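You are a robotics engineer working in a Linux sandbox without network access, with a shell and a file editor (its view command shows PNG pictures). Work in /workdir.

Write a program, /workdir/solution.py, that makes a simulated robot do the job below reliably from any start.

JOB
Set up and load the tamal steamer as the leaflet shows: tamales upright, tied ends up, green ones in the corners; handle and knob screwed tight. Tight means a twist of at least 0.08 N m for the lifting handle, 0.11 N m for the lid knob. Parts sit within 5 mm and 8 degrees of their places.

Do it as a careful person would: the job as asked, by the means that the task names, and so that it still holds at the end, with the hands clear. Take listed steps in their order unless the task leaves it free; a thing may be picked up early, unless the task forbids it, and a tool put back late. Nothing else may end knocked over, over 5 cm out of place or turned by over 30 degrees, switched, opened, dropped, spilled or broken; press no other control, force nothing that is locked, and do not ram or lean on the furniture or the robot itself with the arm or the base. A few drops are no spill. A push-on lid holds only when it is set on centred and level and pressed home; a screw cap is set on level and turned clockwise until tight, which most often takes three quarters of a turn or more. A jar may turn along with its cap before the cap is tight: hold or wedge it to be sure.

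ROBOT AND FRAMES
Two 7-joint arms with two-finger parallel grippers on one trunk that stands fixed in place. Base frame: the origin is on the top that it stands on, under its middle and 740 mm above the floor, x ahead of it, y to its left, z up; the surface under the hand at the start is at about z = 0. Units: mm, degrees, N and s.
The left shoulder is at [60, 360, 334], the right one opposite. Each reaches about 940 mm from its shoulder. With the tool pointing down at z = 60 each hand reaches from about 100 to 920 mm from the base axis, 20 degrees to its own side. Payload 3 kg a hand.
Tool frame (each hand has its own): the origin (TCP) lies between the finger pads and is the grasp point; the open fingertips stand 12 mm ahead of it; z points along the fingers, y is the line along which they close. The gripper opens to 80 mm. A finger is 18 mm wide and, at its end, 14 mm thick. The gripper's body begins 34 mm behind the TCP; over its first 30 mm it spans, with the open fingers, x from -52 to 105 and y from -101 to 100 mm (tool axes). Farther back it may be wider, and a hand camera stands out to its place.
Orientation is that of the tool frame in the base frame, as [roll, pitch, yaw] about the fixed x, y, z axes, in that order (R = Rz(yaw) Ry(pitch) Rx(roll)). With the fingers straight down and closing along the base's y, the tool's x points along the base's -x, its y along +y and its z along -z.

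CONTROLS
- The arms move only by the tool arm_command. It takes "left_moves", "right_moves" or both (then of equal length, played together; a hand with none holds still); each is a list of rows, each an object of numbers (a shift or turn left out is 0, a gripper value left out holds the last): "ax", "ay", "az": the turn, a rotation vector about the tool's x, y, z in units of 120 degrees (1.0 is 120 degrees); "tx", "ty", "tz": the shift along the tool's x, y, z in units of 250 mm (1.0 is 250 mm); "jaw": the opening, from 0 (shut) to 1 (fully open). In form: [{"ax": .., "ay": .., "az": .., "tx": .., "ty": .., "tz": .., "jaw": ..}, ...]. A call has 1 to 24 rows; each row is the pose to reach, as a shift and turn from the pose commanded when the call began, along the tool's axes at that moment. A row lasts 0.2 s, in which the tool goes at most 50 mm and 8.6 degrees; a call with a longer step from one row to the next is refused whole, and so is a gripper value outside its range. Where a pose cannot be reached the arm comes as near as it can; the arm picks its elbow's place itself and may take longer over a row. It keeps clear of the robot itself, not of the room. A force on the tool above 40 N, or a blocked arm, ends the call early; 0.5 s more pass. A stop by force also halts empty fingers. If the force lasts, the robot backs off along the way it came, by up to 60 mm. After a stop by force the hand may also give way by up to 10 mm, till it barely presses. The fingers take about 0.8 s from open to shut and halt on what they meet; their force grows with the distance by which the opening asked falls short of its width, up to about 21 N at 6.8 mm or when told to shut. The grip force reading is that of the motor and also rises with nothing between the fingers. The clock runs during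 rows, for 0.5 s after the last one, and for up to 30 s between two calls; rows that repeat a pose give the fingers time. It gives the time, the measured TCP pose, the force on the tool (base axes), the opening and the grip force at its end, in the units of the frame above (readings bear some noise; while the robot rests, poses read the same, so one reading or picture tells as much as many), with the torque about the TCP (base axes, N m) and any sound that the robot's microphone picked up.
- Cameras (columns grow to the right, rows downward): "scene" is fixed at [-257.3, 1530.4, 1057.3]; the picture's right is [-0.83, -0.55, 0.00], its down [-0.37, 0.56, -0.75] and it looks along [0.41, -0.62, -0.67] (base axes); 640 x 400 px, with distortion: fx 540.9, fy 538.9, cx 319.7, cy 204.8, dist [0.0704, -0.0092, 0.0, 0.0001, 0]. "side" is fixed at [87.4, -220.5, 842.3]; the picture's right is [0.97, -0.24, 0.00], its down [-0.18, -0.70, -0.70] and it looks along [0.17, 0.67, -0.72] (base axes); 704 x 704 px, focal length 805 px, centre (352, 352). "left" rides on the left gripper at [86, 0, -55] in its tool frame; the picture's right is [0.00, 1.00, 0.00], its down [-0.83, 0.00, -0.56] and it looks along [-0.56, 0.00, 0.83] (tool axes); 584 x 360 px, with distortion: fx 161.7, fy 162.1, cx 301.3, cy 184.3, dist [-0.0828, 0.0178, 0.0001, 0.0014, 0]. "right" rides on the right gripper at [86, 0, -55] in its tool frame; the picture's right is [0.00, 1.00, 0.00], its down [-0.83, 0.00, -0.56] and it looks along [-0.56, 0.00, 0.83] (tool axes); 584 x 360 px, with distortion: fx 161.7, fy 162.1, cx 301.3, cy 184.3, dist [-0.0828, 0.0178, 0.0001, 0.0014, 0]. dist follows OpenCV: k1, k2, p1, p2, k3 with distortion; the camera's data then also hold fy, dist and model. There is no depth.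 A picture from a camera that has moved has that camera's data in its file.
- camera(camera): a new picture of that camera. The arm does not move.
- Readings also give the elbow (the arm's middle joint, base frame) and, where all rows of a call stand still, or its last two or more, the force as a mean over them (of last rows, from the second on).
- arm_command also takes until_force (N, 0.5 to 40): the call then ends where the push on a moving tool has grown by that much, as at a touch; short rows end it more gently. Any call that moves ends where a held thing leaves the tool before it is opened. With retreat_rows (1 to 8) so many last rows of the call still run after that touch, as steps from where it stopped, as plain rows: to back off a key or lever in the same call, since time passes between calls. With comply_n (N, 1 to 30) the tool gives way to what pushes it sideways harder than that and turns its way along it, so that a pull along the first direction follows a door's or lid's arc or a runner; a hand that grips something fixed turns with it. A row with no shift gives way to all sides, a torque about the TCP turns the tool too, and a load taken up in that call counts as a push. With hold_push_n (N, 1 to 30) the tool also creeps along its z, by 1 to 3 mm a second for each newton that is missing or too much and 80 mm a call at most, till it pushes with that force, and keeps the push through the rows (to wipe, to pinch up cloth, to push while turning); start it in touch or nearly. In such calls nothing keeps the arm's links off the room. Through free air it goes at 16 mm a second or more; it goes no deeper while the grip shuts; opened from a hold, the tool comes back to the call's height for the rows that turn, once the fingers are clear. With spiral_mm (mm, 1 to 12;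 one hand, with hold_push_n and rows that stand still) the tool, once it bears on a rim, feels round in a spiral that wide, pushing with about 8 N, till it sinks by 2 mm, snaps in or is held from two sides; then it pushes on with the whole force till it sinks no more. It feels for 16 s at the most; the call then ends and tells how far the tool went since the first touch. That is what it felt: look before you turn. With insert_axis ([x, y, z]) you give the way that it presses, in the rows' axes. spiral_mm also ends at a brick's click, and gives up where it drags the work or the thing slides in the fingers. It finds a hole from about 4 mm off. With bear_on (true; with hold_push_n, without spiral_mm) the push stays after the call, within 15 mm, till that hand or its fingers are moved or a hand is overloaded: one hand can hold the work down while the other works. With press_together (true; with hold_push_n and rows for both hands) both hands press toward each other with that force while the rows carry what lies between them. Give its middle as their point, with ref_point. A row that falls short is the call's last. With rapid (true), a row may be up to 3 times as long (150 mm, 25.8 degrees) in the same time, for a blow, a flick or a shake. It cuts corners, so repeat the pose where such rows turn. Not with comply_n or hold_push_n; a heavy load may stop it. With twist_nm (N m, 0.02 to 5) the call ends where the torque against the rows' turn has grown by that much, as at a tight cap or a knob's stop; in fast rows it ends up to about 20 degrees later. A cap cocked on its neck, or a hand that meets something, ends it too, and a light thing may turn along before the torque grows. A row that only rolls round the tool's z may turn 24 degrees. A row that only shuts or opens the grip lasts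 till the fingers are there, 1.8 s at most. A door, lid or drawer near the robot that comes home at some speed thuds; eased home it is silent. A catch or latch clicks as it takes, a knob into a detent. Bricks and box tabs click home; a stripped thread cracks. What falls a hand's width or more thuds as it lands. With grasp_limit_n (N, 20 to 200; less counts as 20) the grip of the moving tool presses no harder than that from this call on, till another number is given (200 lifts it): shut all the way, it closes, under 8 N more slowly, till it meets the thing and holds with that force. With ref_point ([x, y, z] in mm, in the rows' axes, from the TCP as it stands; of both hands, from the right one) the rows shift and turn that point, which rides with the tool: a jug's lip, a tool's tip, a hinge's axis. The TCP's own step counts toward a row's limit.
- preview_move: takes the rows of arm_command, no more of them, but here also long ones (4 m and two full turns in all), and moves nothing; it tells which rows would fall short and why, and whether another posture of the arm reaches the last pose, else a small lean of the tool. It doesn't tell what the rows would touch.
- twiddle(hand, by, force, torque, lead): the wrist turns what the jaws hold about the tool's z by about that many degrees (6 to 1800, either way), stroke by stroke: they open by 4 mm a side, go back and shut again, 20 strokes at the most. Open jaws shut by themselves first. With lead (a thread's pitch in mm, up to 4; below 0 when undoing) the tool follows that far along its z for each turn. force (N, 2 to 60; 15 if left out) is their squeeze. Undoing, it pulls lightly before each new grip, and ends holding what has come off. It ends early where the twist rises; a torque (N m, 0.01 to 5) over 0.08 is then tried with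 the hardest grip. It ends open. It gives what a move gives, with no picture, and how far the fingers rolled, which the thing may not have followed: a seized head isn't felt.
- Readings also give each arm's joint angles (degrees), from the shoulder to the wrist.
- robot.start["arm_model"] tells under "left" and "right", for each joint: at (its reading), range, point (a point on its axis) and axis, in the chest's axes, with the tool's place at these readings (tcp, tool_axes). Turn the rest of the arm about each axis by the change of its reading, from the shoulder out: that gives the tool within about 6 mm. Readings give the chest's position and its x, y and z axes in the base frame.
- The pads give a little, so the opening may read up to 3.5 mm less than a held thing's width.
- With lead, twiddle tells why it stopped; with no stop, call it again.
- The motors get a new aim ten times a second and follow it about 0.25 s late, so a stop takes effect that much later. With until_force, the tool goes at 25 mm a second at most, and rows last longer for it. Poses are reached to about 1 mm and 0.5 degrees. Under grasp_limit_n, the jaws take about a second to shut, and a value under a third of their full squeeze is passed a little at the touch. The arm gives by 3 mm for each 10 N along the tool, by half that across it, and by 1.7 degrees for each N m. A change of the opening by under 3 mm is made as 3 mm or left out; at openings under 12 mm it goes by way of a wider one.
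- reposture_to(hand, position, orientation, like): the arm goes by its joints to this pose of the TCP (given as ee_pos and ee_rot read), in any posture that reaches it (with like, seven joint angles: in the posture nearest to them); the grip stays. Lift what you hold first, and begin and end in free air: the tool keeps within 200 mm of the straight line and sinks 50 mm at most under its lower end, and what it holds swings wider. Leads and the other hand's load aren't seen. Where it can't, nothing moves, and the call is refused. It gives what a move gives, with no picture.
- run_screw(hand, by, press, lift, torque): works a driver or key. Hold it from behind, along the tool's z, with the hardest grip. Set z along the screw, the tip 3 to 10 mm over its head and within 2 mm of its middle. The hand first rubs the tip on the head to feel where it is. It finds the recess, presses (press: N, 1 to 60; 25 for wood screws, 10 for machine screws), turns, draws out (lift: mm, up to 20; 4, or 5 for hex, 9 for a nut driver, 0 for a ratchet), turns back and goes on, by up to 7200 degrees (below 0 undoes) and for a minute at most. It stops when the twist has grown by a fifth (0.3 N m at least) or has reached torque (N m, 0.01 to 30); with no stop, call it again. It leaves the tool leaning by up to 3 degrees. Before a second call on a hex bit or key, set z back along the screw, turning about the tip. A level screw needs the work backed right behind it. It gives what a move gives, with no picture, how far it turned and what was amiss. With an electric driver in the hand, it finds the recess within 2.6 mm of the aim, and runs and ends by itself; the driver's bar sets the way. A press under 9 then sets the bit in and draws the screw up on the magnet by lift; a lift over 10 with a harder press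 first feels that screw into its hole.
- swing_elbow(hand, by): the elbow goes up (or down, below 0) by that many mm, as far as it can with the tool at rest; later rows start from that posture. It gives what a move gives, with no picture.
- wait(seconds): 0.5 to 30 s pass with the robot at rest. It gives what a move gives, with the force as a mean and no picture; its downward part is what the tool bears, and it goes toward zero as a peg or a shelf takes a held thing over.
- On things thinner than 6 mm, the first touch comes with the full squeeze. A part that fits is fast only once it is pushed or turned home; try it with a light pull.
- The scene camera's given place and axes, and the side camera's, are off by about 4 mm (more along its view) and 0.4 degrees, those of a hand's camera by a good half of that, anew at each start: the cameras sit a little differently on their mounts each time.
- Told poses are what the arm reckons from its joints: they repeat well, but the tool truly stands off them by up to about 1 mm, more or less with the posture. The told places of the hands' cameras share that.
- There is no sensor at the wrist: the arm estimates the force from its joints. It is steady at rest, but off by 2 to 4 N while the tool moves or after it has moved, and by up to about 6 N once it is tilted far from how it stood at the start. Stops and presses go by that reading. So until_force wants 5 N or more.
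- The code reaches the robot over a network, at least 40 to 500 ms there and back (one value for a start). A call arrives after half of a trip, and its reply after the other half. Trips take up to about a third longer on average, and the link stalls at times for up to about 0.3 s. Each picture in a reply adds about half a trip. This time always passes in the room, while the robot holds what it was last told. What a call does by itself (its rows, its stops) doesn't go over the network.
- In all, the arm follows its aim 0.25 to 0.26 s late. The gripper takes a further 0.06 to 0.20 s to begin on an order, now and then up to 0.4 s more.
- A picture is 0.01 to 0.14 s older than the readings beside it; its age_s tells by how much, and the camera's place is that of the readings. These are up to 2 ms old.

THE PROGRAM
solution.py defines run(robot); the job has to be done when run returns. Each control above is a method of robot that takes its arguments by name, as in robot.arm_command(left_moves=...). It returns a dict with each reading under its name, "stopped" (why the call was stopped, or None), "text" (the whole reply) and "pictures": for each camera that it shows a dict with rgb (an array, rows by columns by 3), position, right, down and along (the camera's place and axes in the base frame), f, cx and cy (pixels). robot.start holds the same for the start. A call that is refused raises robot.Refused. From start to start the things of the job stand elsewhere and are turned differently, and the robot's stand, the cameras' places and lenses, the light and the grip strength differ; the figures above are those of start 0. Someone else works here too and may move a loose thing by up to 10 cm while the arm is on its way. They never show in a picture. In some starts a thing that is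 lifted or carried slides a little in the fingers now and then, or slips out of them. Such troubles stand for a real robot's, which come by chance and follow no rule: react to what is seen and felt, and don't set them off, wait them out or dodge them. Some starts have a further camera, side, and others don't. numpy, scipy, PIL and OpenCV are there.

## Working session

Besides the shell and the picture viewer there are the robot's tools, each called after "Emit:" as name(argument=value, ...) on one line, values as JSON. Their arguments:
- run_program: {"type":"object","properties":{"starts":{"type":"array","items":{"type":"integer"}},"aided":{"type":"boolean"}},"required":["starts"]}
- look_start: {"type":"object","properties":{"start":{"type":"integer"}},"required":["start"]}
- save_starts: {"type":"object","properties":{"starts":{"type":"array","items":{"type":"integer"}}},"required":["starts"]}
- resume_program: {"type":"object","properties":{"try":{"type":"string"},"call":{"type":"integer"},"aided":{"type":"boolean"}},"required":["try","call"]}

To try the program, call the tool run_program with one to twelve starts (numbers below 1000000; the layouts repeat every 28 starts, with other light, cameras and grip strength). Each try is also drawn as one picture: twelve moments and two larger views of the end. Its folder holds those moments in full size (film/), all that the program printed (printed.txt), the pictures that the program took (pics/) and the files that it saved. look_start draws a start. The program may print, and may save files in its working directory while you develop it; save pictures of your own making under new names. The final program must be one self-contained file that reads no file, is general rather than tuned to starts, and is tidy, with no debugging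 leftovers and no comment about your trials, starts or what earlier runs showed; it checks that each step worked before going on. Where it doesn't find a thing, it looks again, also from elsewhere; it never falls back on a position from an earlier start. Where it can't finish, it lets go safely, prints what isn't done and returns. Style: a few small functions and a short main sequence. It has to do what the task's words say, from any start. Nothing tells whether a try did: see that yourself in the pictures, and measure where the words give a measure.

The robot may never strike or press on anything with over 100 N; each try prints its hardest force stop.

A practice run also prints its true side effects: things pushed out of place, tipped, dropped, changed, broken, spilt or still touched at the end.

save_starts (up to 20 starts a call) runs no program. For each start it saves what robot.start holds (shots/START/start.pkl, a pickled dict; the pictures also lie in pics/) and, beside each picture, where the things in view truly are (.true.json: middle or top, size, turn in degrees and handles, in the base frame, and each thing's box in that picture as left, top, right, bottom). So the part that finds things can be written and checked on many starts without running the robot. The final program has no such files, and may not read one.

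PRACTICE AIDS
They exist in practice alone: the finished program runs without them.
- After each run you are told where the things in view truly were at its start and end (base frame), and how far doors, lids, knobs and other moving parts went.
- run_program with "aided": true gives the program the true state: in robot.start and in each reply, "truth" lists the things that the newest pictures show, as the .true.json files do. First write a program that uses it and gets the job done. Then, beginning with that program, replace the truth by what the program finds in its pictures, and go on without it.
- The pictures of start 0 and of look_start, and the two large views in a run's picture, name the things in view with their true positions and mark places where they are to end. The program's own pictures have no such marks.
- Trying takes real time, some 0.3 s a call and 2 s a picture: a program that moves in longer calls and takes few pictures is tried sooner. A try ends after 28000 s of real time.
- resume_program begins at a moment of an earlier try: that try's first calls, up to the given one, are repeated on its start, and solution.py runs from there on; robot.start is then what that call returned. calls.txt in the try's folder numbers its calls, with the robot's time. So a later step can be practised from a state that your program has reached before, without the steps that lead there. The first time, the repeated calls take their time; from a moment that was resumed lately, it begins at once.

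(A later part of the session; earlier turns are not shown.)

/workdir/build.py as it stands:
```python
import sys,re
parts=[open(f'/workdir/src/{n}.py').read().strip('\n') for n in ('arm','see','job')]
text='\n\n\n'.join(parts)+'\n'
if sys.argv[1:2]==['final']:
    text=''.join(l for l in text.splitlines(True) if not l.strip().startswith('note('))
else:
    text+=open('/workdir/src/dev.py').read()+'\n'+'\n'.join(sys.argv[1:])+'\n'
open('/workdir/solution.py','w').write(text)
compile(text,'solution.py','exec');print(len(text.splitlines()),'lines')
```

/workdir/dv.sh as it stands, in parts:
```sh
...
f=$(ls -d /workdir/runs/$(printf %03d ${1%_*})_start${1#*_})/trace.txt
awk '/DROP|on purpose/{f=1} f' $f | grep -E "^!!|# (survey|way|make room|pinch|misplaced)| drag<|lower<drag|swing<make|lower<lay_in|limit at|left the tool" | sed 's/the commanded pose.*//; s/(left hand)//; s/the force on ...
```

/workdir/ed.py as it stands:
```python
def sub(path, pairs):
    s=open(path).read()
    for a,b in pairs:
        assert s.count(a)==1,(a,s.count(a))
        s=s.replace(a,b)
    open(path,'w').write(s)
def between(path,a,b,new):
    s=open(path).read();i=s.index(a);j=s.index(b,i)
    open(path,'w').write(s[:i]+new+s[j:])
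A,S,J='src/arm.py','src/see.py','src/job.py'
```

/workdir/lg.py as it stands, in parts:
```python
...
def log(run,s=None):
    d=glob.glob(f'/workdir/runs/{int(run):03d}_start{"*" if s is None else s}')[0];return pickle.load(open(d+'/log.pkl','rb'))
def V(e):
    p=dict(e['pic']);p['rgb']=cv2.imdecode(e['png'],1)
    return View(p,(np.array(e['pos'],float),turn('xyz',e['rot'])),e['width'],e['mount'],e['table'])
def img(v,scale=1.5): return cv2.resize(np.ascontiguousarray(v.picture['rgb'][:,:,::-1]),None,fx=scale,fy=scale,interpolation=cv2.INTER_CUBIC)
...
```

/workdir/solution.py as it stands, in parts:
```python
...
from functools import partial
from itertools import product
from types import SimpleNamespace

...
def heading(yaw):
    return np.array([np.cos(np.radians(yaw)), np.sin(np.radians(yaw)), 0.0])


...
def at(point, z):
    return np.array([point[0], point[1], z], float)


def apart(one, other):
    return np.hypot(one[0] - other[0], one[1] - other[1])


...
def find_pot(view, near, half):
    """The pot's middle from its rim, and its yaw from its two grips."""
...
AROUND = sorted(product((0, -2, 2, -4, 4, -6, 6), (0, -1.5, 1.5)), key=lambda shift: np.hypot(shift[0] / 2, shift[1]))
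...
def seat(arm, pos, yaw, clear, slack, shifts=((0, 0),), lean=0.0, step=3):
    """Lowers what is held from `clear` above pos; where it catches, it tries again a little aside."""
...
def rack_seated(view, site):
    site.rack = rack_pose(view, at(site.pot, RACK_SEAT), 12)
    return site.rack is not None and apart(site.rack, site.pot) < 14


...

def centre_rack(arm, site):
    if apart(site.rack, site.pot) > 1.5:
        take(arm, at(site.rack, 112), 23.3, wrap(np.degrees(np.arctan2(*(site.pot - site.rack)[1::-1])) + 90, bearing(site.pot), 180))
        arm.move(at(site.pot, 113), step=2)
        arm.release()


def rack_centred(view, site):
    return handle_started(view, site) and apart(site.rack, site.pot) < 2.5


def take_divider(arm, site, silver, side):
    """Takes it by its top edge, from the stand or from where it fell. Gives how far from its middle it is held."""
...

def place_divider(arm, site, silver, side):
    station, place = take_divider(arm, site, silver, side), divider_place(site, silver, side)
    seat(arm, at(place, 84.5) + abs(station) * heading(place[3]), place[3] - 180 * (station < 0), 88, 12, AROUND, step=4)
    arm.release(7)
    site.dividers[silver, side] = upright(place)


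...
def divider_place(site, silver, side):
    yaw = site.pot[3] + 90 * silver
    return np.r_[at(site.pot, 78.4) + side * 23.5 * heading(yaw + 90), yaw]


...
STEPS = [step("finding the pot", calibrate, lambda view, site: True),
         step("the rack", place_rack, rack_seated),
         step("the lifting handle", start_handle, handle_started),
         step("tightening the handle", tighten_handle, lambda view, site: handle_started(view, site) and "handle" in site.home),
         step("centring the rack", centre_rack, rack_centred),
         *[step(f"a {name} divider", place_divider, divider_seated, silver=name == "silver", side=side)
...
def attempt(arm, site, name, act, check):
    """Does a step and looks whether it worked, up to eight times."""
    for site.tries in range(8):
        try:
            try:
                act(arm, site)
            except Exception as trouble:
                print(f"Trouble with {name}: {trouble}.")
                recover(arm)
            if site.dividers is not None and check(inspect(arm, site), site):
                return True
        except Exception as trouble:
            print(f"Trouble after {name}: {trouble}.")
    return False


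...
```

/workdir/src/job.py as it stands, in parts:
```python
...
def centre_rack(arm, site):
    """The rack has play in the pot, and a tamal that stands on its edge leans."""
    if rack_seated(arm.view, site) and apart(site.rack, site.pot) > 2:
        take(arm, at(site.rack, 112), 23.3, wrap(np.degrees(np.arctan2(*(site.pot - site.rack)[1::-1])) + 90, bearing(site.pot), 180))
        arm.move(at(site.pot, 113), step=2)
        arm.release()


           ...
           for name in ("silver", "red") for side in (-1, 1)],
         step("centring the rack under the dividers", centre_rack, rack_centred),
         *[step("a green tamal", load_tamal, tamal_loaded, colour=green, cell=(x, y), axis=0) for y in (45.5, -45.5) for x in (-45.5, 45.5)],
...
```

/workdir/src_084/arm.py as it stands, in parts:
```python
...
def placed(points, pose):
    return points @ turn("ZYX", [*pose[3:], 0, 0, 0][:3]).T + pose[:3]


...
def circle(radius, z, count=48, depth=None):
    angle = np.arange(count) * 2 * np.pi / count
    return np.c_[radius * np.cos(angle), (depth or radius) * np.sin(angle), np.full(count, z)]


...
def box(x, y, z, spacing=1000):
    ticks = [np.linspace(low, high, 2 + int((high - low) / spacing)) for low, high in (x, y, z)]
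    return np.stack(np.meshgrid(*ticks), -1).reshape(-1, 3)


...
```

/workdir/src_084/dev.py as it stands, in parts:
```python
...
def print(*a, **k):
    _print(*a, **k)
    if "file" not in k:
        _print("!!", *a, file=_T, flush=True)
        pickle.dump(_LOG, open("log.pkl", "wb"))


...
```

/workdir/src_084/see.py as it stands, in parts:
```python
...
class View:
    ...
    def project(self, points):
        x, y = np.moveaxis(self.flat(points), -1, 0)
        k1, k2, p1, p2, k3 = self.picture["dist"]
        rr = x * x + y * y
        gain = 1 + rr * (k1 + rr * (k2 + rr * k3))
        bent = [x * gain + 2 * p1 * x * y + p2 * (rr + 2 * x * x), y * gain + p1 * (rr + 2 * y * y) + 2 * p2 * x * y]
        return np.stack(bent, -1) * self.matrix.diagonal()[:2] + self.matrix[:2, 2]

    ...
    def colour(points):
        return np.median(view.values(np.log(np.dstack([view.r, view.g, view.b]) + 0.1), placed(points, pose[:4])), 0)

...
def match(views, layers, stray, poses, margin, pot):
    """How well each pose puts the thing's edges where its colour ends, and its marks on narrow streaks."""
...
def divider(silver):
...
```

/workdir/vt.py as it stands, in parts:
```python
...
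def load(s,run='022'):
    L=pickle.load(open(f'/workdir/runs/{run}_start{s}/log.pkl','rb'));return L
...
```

View /workdir/runs/086_start162/film.png

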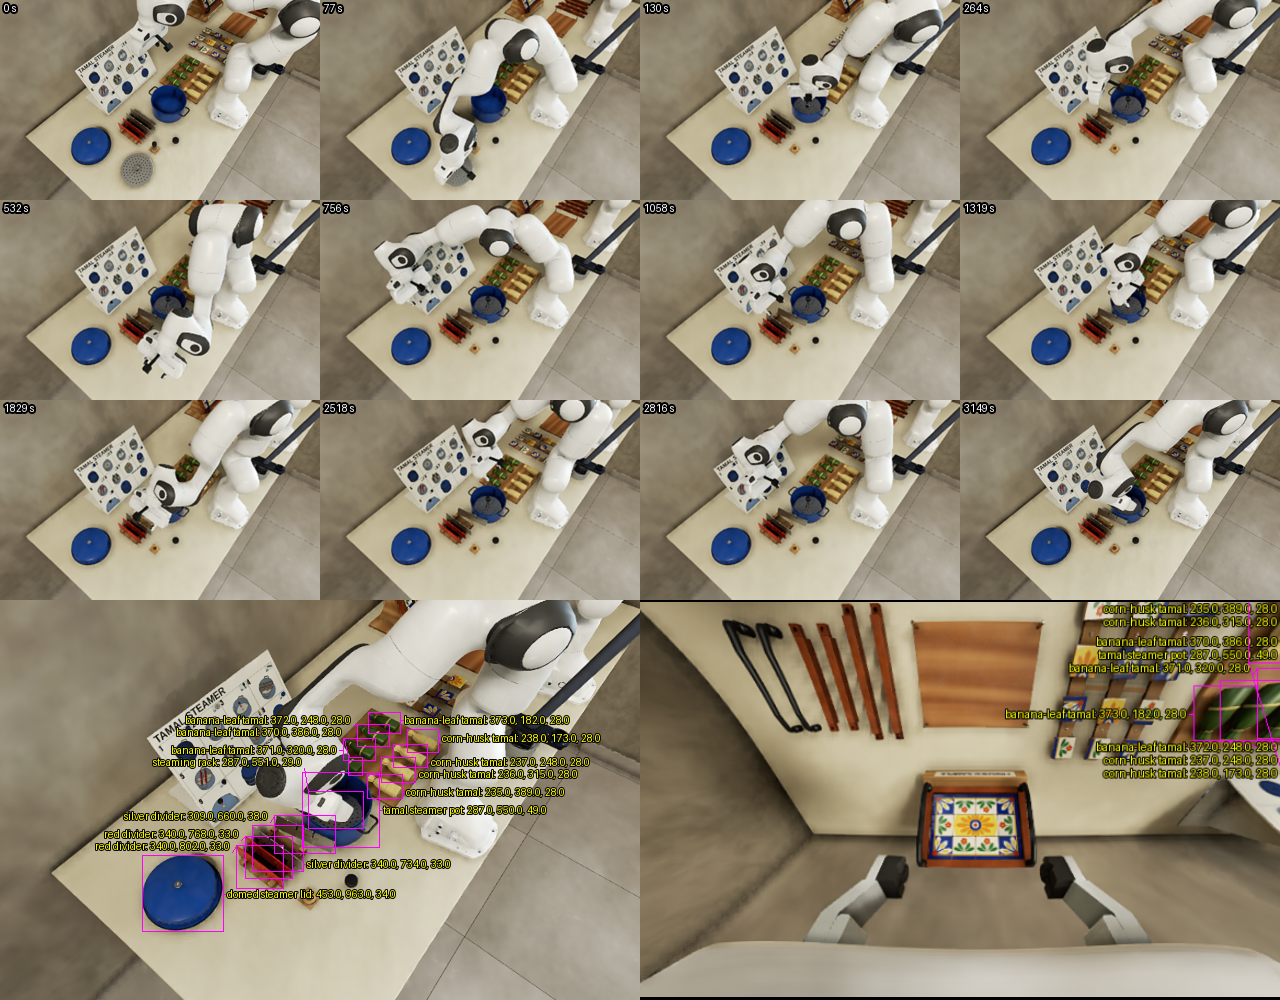

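```bash
cd /workdir; stat -c '%y %n' runs/08[346]_*/{solution.py,printed.txt} | awk '{print substr($2,1,5), $4}' | sort -k2 | paste - - | awk '{print $2, $3, "->", $1}' | cut -c6-; nproc
awk '/^[0-9]/{t=$1} t>=294 && t<=640' runs/086_start161/trace.txt | grep -E "lower|#|!!|==|jaws" | sed 's/the commanded pose.*//; s/(left hand)//; s/the force on the tool changed by as much as was asked/t/; s/stopped in row/@/; s/ F .* w / w /; s/ q [-0-9,]*//; s/ l lower<seat n[0-9]*//; s/ l-*0 / /' | awk '!/@ 2 :/' | cut -c1-70 | paste - - - | head -40
grep -E "# (stray|pot|plate)|!!" runs/086_start162/trace.txt | sed 's/\.[0-9]*\([],]\)/\1/g' | sed -n 6,24p
```

```text
083_start148/printed.txt 18:47 -> 19:22
083_start149/printed.txt 18:47 -> 19:19
083_start150/printed.txt 18:47 -> 19:19
083_start151/printed.txt 18:47 -> 19:15
083_start152/printed.txt 18:47 -> 19:18
083_start153/printed.txt 18:47 -> 19:43
083_start154/printed.txt 18:47 -> 19:17
083_start155/printed.txt 18:47 -> 19:14
083_start156/printed.txt 18:47 -> 19:15
083_start157/printed.txt 18:47 -> 19:18
083_start158/printed.txt 18:47 -> 19:19
083_start159/printed.txt 18:47 -> 19:15
084_start160/printed.txt 19:49 -> 20:27
084_start161/printed.txt 19:49 -> 20:26
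084_start162/printed.txt 19:49 -> 20:32
084_start163/printed.txt 19:49 -> 20:24
084_start164/printed.txt 19:49 -> 21:17
084_start165/printed.txt 19:49 -> 20:28
084_start166/printed.txt 19:49 -> 20:27
084_start167/printed.txt 19:49 -> 20:27
084_start168/printed.txt 19:49 -> 20:26
084_start169/printed.txt 19:49 -> 20:31
084_start170/printed.txt 19:49 -> 20:32
084_start171/printed.txt 19:49 -> 20:24
086_start161/printed.txt 21:26 -> 22:53
086_start162/printed.txt 21:26 -> 22:51
2
297 260.2,569.0,152.7 y94 w 2.2 25.4 @ 7 : t; 	302 263.3,567.5,137.5 y94 w 2.2 25.3 @ 11 : t; 	304 263.1,567.0,134.9 y94 w 2.2 24.8 @ 3 : t; 
309 259.6,565.5,112.3 y94 w 2.2 24.8 @ 17 : t; 	310 260.5,567.1,104.2 y94 w 2.2 24.9 @ 4 : the force on the tool passe	317 263.8,570.7,103.6 y94 w 2.2 25.0 @ 19 : t; 
324 260.4,570.9,104.0 y94 w 2.2 25.4 @ 19 : t; 	331 262.2,564.5,104.9 y94 w 2.2 24.6 @ 19 : the force on the tool pass	338 261.4,572.3,104.4 y94 w 2.2 24.9 @ 19 : t; 
345 262.9,565.0,104.9 y93 w 2.2 24.4 @ 19 : t; 	352 260.1,564.9,104.6 y94 w 2.2 25.1 @ 19 : t; 	359 263.2,572.7,104.2 y94 w 2.2 24.7 @ 19 : t; 
366 260.1,572.9,103.9 y94 w 2.2 25.2 @ 19 : t; 	374 261.6,563.4,105.0 y94 l1 w 2.2 25.0 @ 19 : t; 	381 260.8,574.8,104.6 y94 w 2.2 25.1 @ 19 : t; 
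388 263.5,562.6,105.1 y94 w 2.2 25.2 @ 19 : the force on the tool pass	395 261.0,562.9,105.0 y94 w 2.2 25.4 @ 19 : t; 	402 262.7,574.4,104.5 y94 w 2.2 25.2 @ 19 : the force on the tool pass
409 259.8,574.7,104.1 y94 w 2.2 25.2 @ 19 : t; 	!! Trouble with a silver divider: it does not go into its place.	   # 
423 374.0,733.9,92.1 y2 w 2.2 24.6 @ 5 : t; 	426 377.9,734.3,89.3 y2 w 2.2 25.4 @ 4 : t; 	431 375.8,732.1,73.7 y2 w 2.2 24.9 @ 10 : t; 
432 375.3,732.3,72.9 y2 w 2.2 25.7 @ 3 : t; 	433 l jaws<release n1 375.4,732.2,73.1 y2 w 12.2 0.1	   # pot [282.35, 536.75, 0.0, 5.16]
   # ridge [0.0, 0.0]	   # plate [339.5, 731.12, 60.0, 3.84]	448 l jaws<take n1 380.9,736.1,124.8 y2 l34 w 12.2 0.1
451 l lower<reach_round n5 375.7,733.4,65.8 y4 w 12.2 0.0	452 l jaws<take n1 375.7,733.1,65.9 y4 w 2.6 25.2	462 256.2,569.9,108.3 y95 w 2.6 25.3 @ 18 : t; 
469 256.1,569.8,97.5 y95 w 2.6 24.6 @ 21 : t; 	477 256.0,572.1,97.3 y95 w 2.6 25.0 @ 21 : t; 	484 257.4,570.6,96.7 y95 w 2.6 25.1 @ 21 : t; 
492 254.6,571.0,96.6 y95 w 2.6 24.8 @ 21 : t; 	499 257.0,568.3,97.6 y95 w 2.6 25.4 @ 21 : t; 	507 255.1,568.6,98.1 y95 w 2.6 24.8 @ 20 : t; 
508 254.9,568.3,96.8 y95 l1 w 2.6 24.9 @ 3 : t; 	514 257.2,572.7,97.0 y95 w 2.6 25.3 @ 21 : t; 	515 256.5,572.3,96.0 y95 w 2.6 25.0 @ 3 : t; 
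516 l jaws<release n1 256.9,572.8,96.5 y95 w 9.2 0.0	   # pot [281.49, 540.36, 0.0, 4.26]	   # ridge [1.0, 1.0]
== a red divider {'silver': False, 'side': -1}	   # plate [339.62, 767.1, 60.0, 1.68]	528 l jaws<take n1 380.0,770.5,124.4 y2 l34 w 12.6 0.1
532 l lower<reach_round n5 375.8,768.5,66.3 y2 w 12.6 0.2	532 l jaws<take n1 375.9,768.2,66.4 y1 w 2.2 25.1	538 319.0,519.7,158.2 y4 w 2.2 24.7 @ 5 : t; 
540 319.0,519.8,157.3 y4 w 2.2 25.3 @ 3 : t; 	543 317.6,519.8,156.6 y4 w 2.2 25.2 @ 6 : t; 	544 317.7,519.6,155.9 y4 w 2.2 24.8 @ 3 : t; 
548 320.6,520.0,155.0 y4 w 2.2 24.8 @ 7 : t; 	549 321.6,519.9,153.6 y4 w 2.2 25.2 @ 3 : t; 	552 318.9,518.6,153.9 y5 w 2.2 25.1 @ 6 : t; 
553 319.6,518.8,152.8 y5 w 2.2 25.2 @ 3 : t; 	557 318.8,521.6,151.2 y4 w 2.2 24.7 @ 7 : t; 	561 317.0,517.3,154.2 y4 w 2.2 25.1 @ 7 : t; 
562 317.5,517.8,152.2 y4 w 2.2 25.2 @ 3 : t; 	566 316.8,521.0,150.9 y4 w 2.2 25.4 @ 7 : t; 	567 317.5,521.3,150.3 y4 w 2.2 25.2 @ 3 : t; 
571 321.1,518.4,150.1 y5 w 2.2 24.9 @ 8 : t; 	576 321.2,521.0,146.0 y4 w 2.2 25.0 @ 9 : t; 	577 321.0,521.2,143.9 y4 w 2.2 25.1 @ 3 : t; 
581 316.1,519.3,140.8 y4 w 2.2 25.6 @ 10 : t; 	586 322.8,520.3,139.1 y4 w 2.2 25.0 @ 11 : t; 	591 316.0,518.7,140.9 y4 w 2.2 24.9 @ 10 : t; 
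596 315.3,520.2,140.9 y4 w 2.2 24.9 @ 10 : t; 	602 323.0,518.9,138.7 y4 w 2.2 25.1 @ 11 : t; 	607 322.8,521.5,138.4 y4 w 2.2 24.9 @ 11 : t; 
612 313.3,519.1,141.3 y4 w 2.2 24.9 @ 10 : t; 	617 325.0,520.5,138.3 y4 w 2.2 24.8 @ 10 : t; 	623 313.6,517.6,131.0 y4 w 2.2 25.0 @ 12 : t; 
629 313.1,520.6,130.0 y4 w 2.2 24.7 @ 12 : t; 	635 324.9,518.9,127.5 y4 w 2.2 25.2 @ 13 : t; 	
   # plate [341, 700, 60, -0]
!! Trouble with a silver divider: it slipped out of the fingers.
   # pot [287, 550, 0, -2]
   # plate None
   # stray [515, 699, 78, 73, 51, 448] 0.22 8
   # stray [222, 661, 79, 50, 24, 734] 0.16 8
   # stray [494, 720, 104, 12, 65, 488] 0.21 8
   # stray [134, 460, 90, 41, -6, 362] 0.16 8
   # stray [415, 87, 19, -0, 0, 363] 0.15 8
   # stray [176, 556, 75, 55, 31, 450] 0.23 8
   # stray [73, 1024, 153, 35, 25, 400] 0.2 7
   # stray [449, 1066, 62, 18, 28, 765] 0.18 7
   # stray [565, 679, 131, -62, -49, 271] 0.2 7
   # stray [170, 278, 85, -19, -40, 143] 0.15 8
!! Trouble with a silver divider: it is nowhere to be seen.
   # pot [287, 550, 0, -2]
   # plate None
   # stray [500, 690, 111, 50, 59, 512] 0.21 8
   # stray [178, 599, 117, 66, 64, 895] 0.18 8
```

```bash
cd /workdir; cat > /tmp/s.py <<'E'
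import glob,re,collections
out=collections.defaultdict(list)
for f in sorted(glob.glob('runs/0[5-8][0-9]_start*/trace.txt')):
    if f[5:8] not in ('059','068','070','075','083'): continue
    step=None;zs=[];last=''
    for l in open(f):
        if l.startswith('=='): step=l.split('{')[0][3:].strip();zs=[]
        if step and 'divider' in step:
            if 'lower<seat' in l:
                z=float(l.split()[4].split(',')[2])
                if 'lower<seat' in last: zs[-1]=z
                else: zs.append(z)
            if ('jaws<release' in l or l.startswith('!!')) and zs:
                out[step].append((f[5:8]+'_'+f.split('start')[1][:3],[round(z) for z in zs],l.startswith('!!')));zs=[]
        last=l
for k,v in out.items():
    print(k,len(v),'first-time z',collections.Counter(z[0] for _,z,_ in v if len(z)==1))
    for r in v:
        if len(r[1])>1: print('   ',*r)
E
python3 /tmp/s.py; cat > /tmp/t.py <<'E'
from lg import *
L=log(86,162);k=[i for i,e in enumerate(L) if e['step']=='a silver divider'][3]
views=[V(e) for e in L[k:k+8]];print(k,[v.place.round().tolist() for v in views])
st=divider(True);pot=np.array([287,550,0,-2.])
layers=[np.dstack([np.log(np.dstack([v.r,v.g,v.b])+0.1),st.colour(v)]) for v in views]
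rng=np.random.default_rng(0);P=np.array([309,660,38,15,0,90.])+rng.uniform(-1,1,(6000,6))*[5,5,5,5,15,90]
s=match(views,layers,st,P,2,pot);b=P[np.argsort(-s)[:3]];print(b,np.sort(s)[-3:])
ims=[]
for v in views[:6]:
    im=img(v,2);c=v.project(placed(box((-84.5,84.5),(-27,27),(0,0)),b[0]))
    for q in c: cv2.circle(im,tuple(np.int32(q*2)),2,(0,255,255),-1)
    m=np.int32(c.mean(0)*2);im=cv2.copyMakeBorder(im,200,200,200,200,0);ims.append(im[m[1]+30:m[1]+370,m[0]:m[0]+400])
cv2.imwrite('v/a.png',np.vstack([np.hstack(ims[:3]),np.hstack(ims[3:])]))
E
PYTHONPATH=.:$PYTHONPATH timeout 100 python3 /tmp/t.py
```

```text
a silver divider 132 first-time z Counter({84: 65, 85: 51, 86: 3, 68: 1, 88: 1, 67: 1})
    068_118 [131, 102, 101, 101, 101, 101, 101, 101, 100, 101, 101, 100, 100, 100, 100, 100, 100, 100, 100, 100, 99] True
    068_118 [81, 81, 81, 97, 81] False
    068_118 [151, 148, 146, 145, 141, 140, 139, 140, 140, 137, 140, 135, 135, 137, 136, 131, 137, 131, 131, 136, 136] True
    070_129 [104, 104, 104, 104, 104, 104, 104, 104, 104, 104, 104, 104, 104, 104, 104, 104, 104, 104, 104, 104, 104] True
    070_129 [83, 83, 82, 92, 74] False
    075_142 [115, 104, 104, 104, 104, 104, 105, 104, 104, 105, 104, 105, 105, 105, 104, 105, 105, 105, 105, 105, 104] True
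    075_142 [89, 89, 88, 73] False
    075_142 [113, 98, 98, 98, 98, 98, 98, 98, 98, 98, 98, 98, 97, 98, 97, 97, 97, 98, 97, 97, 97] True
    075_142 [95, 95, 95, 95, 94] False
    075_145 [150, 148, 146, 142, 139, 137, 136, 137, 137, 134, 137, 135, 135, 138, 137, 134, 138, 133, 145, 139, 138] True
a red divider 118 first-time z Counter({85: 60, 84: 55, 86: 1})
    059_100 [105, 90] False
    068_123 [104, 90] False
27 [[494.0, 249.0, 367.0], [469.0, 631.0, 277.0], [464.0, 755.0, 276.0], [371.0, 776.0, 277.0], [297.0, 717.0, 277.0], [297.0, 621.0, 276.0], [371.0, 562.0, 276.0], [465.0, 582.0, 277.0]]
[[308.4  662.74  38.01  11.83  -6.12 103.39]
 [309.33 664.3   40.77  14.49  -4.66  99.69]
 [306.52 662.64  40.58  15.2   -5.93 106.18]] [0.19 0.19 0.21]
```

View /workdir/v/a.png

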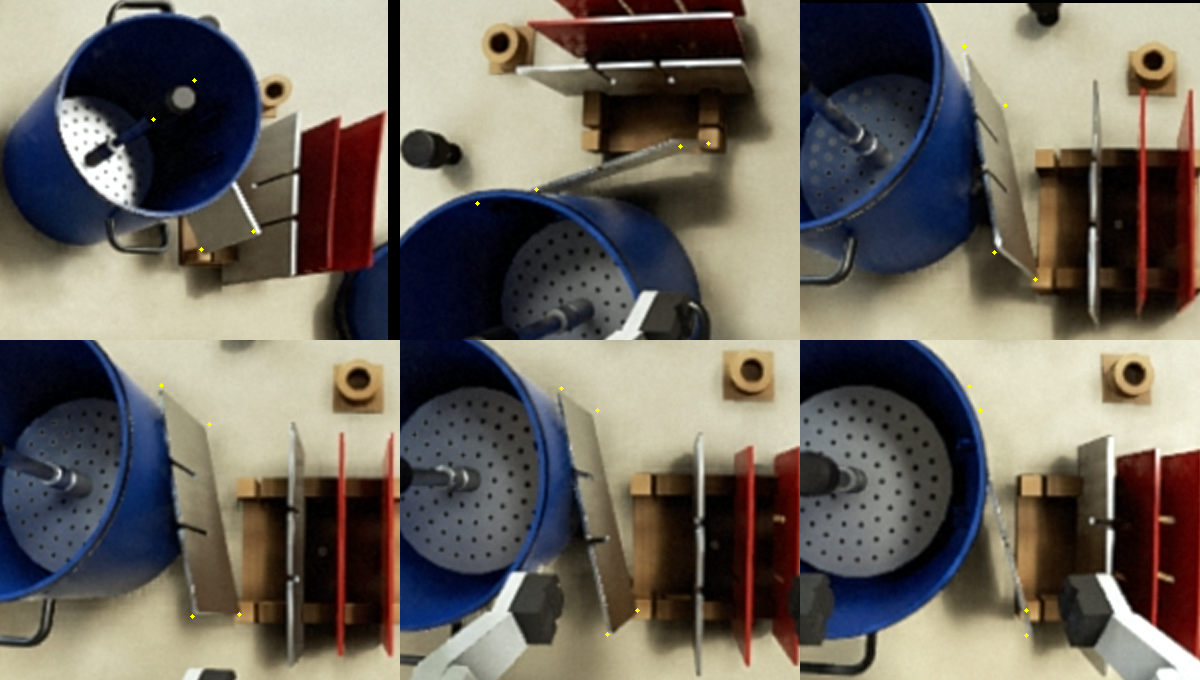

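```bash
cd /workdir; cat > /tmp/p.py <<'E'
from ed import *
sub(J,[('''def place_divider(arm, site, silver, side):
    station, place = take_divider(arm, site, silver, side), divider_place(site, silver, side)
    seat(arm, at(place, 84.5) + abs(station) * heading(place[3]), place[3] - 180 * (station < 0), 88, 12, AROUND, step=4)
''','''def place_divider(arm, site, silver, side):
    """A silver one has to find the pot's grooves, a red one the silver ones' slots. Each catch tips it a little in the fingers."""
    station, place = take_divider(arm, site, silver, side), divider_place(site, silver, side)
    shifts = sorted(AROUND[:5], key=lambda shift: silver * abs(shift[0]))
    seat(arm, at(place, 84.5) + abs(station) * heading(place[3]), place[3] - 180 * (station < 0), 88, 8, shifts, step=4)
'''),
('''def centre_rack(arm, site):
''','''def centre_rack(arm, site, slack):
'''),
('''apart(site.rack, site.pot) > 2:
''','''apart(site.rack, site.pot) > slack - 1:
'''),
('''def rack_centred(view, site):
    return rack_seated(view, site) and apart(site.rack, site.pot) < 2.5
''','''def rack_centred(view, site, slack):
    return rack_seated(view, site) and apart(site.rack, site.pot) < slack
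'''),
('''step("centring the rack", centre_rack, rack_centred),''','''step("centring the rack", centre_rack, rack_centred, slack=2.5),'''),
('''under the dividers", centre_rack, rack_centred),''','''under the dividers", centre_rack, rack_centred, slack=4.2),'''),
('''    """Does a step and looks whether it worked, up to eight times."""
    for site.tries in range(8):
''','''    """Does a step and looks whether it worked, up to eight times and for about twenty minutes."""
    enough = arm.reply["clock"] + 1100
    for site.tries in takewhile(lambda _: arm.reply["clock"] < enough, range(8)):
''')])
sub(A,[('from itertools import product\n','from itertools import product, takewhile\n')])
E
PYTHONPATH=.:$PYTHONPATH python3 /tmp/p.py; python3 build.py final; python3 lint.py; diff final_084.py solution.py | grep '^>' | cut -c1-150
python3 - <<'E'
import pickle,glob,sys
sys.path.insert(0,'/workdir')
import solution as s
print([sorted(s.AROUND[:5], key=lambda shift: silver * abs(shift[0])) for silver in (True,False)])
st=pickle.load(open(sorted(glob.glob('/workdir/shots/*/start.pkl'))[0],'rb'));print('clock' in st, st['clock'])
from lg import log,V
from types import SimpleNamespace as N
import numpy as np
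L=log(83,150);e=[e for e in L if e['step']=='a red divider' and e['tag']=='look_down'][-1];v=V(e)
site=N(pot=s.find_pot(v,np.r_[v.place[:2],0],110),dividers={},tries=0,lid=None)
arm=N(view=v,reply={'clock':5.0},look_down=lambda *a:v)
print(s.STEPS[9][0],s.attempt(arm,site,*s.STEPS[9]),site.tries,site.rack-site.pot)
E
cp solution.py final_087.py; cp -r src src_087
```

```text
1613 lines
unused top ['run']
unused methods []
unused methods ['__init__']
unused methods ['__init__']
tamal_loaded undefined set() unused {'axis'}
stored attrs never read set()
functions 174 longest line 147
['    """Looks down on the pot, each try from another side, and notes where it stands now."""']
> from itertools import product, takewhile
>             arm.rise(235)
>         with suppress(Trouble):
>         inspect(arm, site)
>     """Near its base the arm folds up to its limit, so there the rack goes in toward the pot's far side."""
>     outward = np.clip(300 - apart(site.pot, SHOULDER), 0, 5) * heading(bearing(site.pot))
>     seat(arm, at(site.pot, 67) + outward, 0, 100, 11, AROUND, step=5)
> def centre_rack(arm, site, slack):
>     """The rack has play in the pot, and a tamal that stands on its edge leans."""
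>     if rack_seated(arm.view, site) and apart(site.rack, site.pot) > slack - 1:
> def rack_centred(view, site, slack):
>     return rack_seated(view, site) and apart(site.rack, site.pot) < slack
>     """A silver one has to find the pot's grooves, a red one the silver ones' slots. Each catch tips it a little in the fingers."""
>     shifts = sorted(AROUND[:5], key=lambda shift: silver * abs(shift[0]))
>     seat(arm, at(place, 84.5) + abs(station) * heading(place[3]), place[3] - 180 * (station < 0), 88, 8, shifts, step=4)
>          step("centring the rack", centre_rack, rack_centred, slack=2.5),
>          step("centring the rack under the dividers", centre_rack, rack_centred, slack=4.2),
>     """Does a step and looks whether it worked, up to eight times and for about twenty minutes."""
>     enough = arm.reply["clock"] + 1100
>     for site.tries in takewhile(lambda _: arm.reply["clock"] < enough, range(8)):
[[(0, 0), (0, -1.5), (0, 1.5), (-2, 0), (2, 0)], [(0, 0), (-2, 0), (2, 0), (0, -1.5), (0, 1.5)]]
True 0.0
centring the rack under the dividers True 0 [ 0.68 -0.25 24.4  82.29]
```

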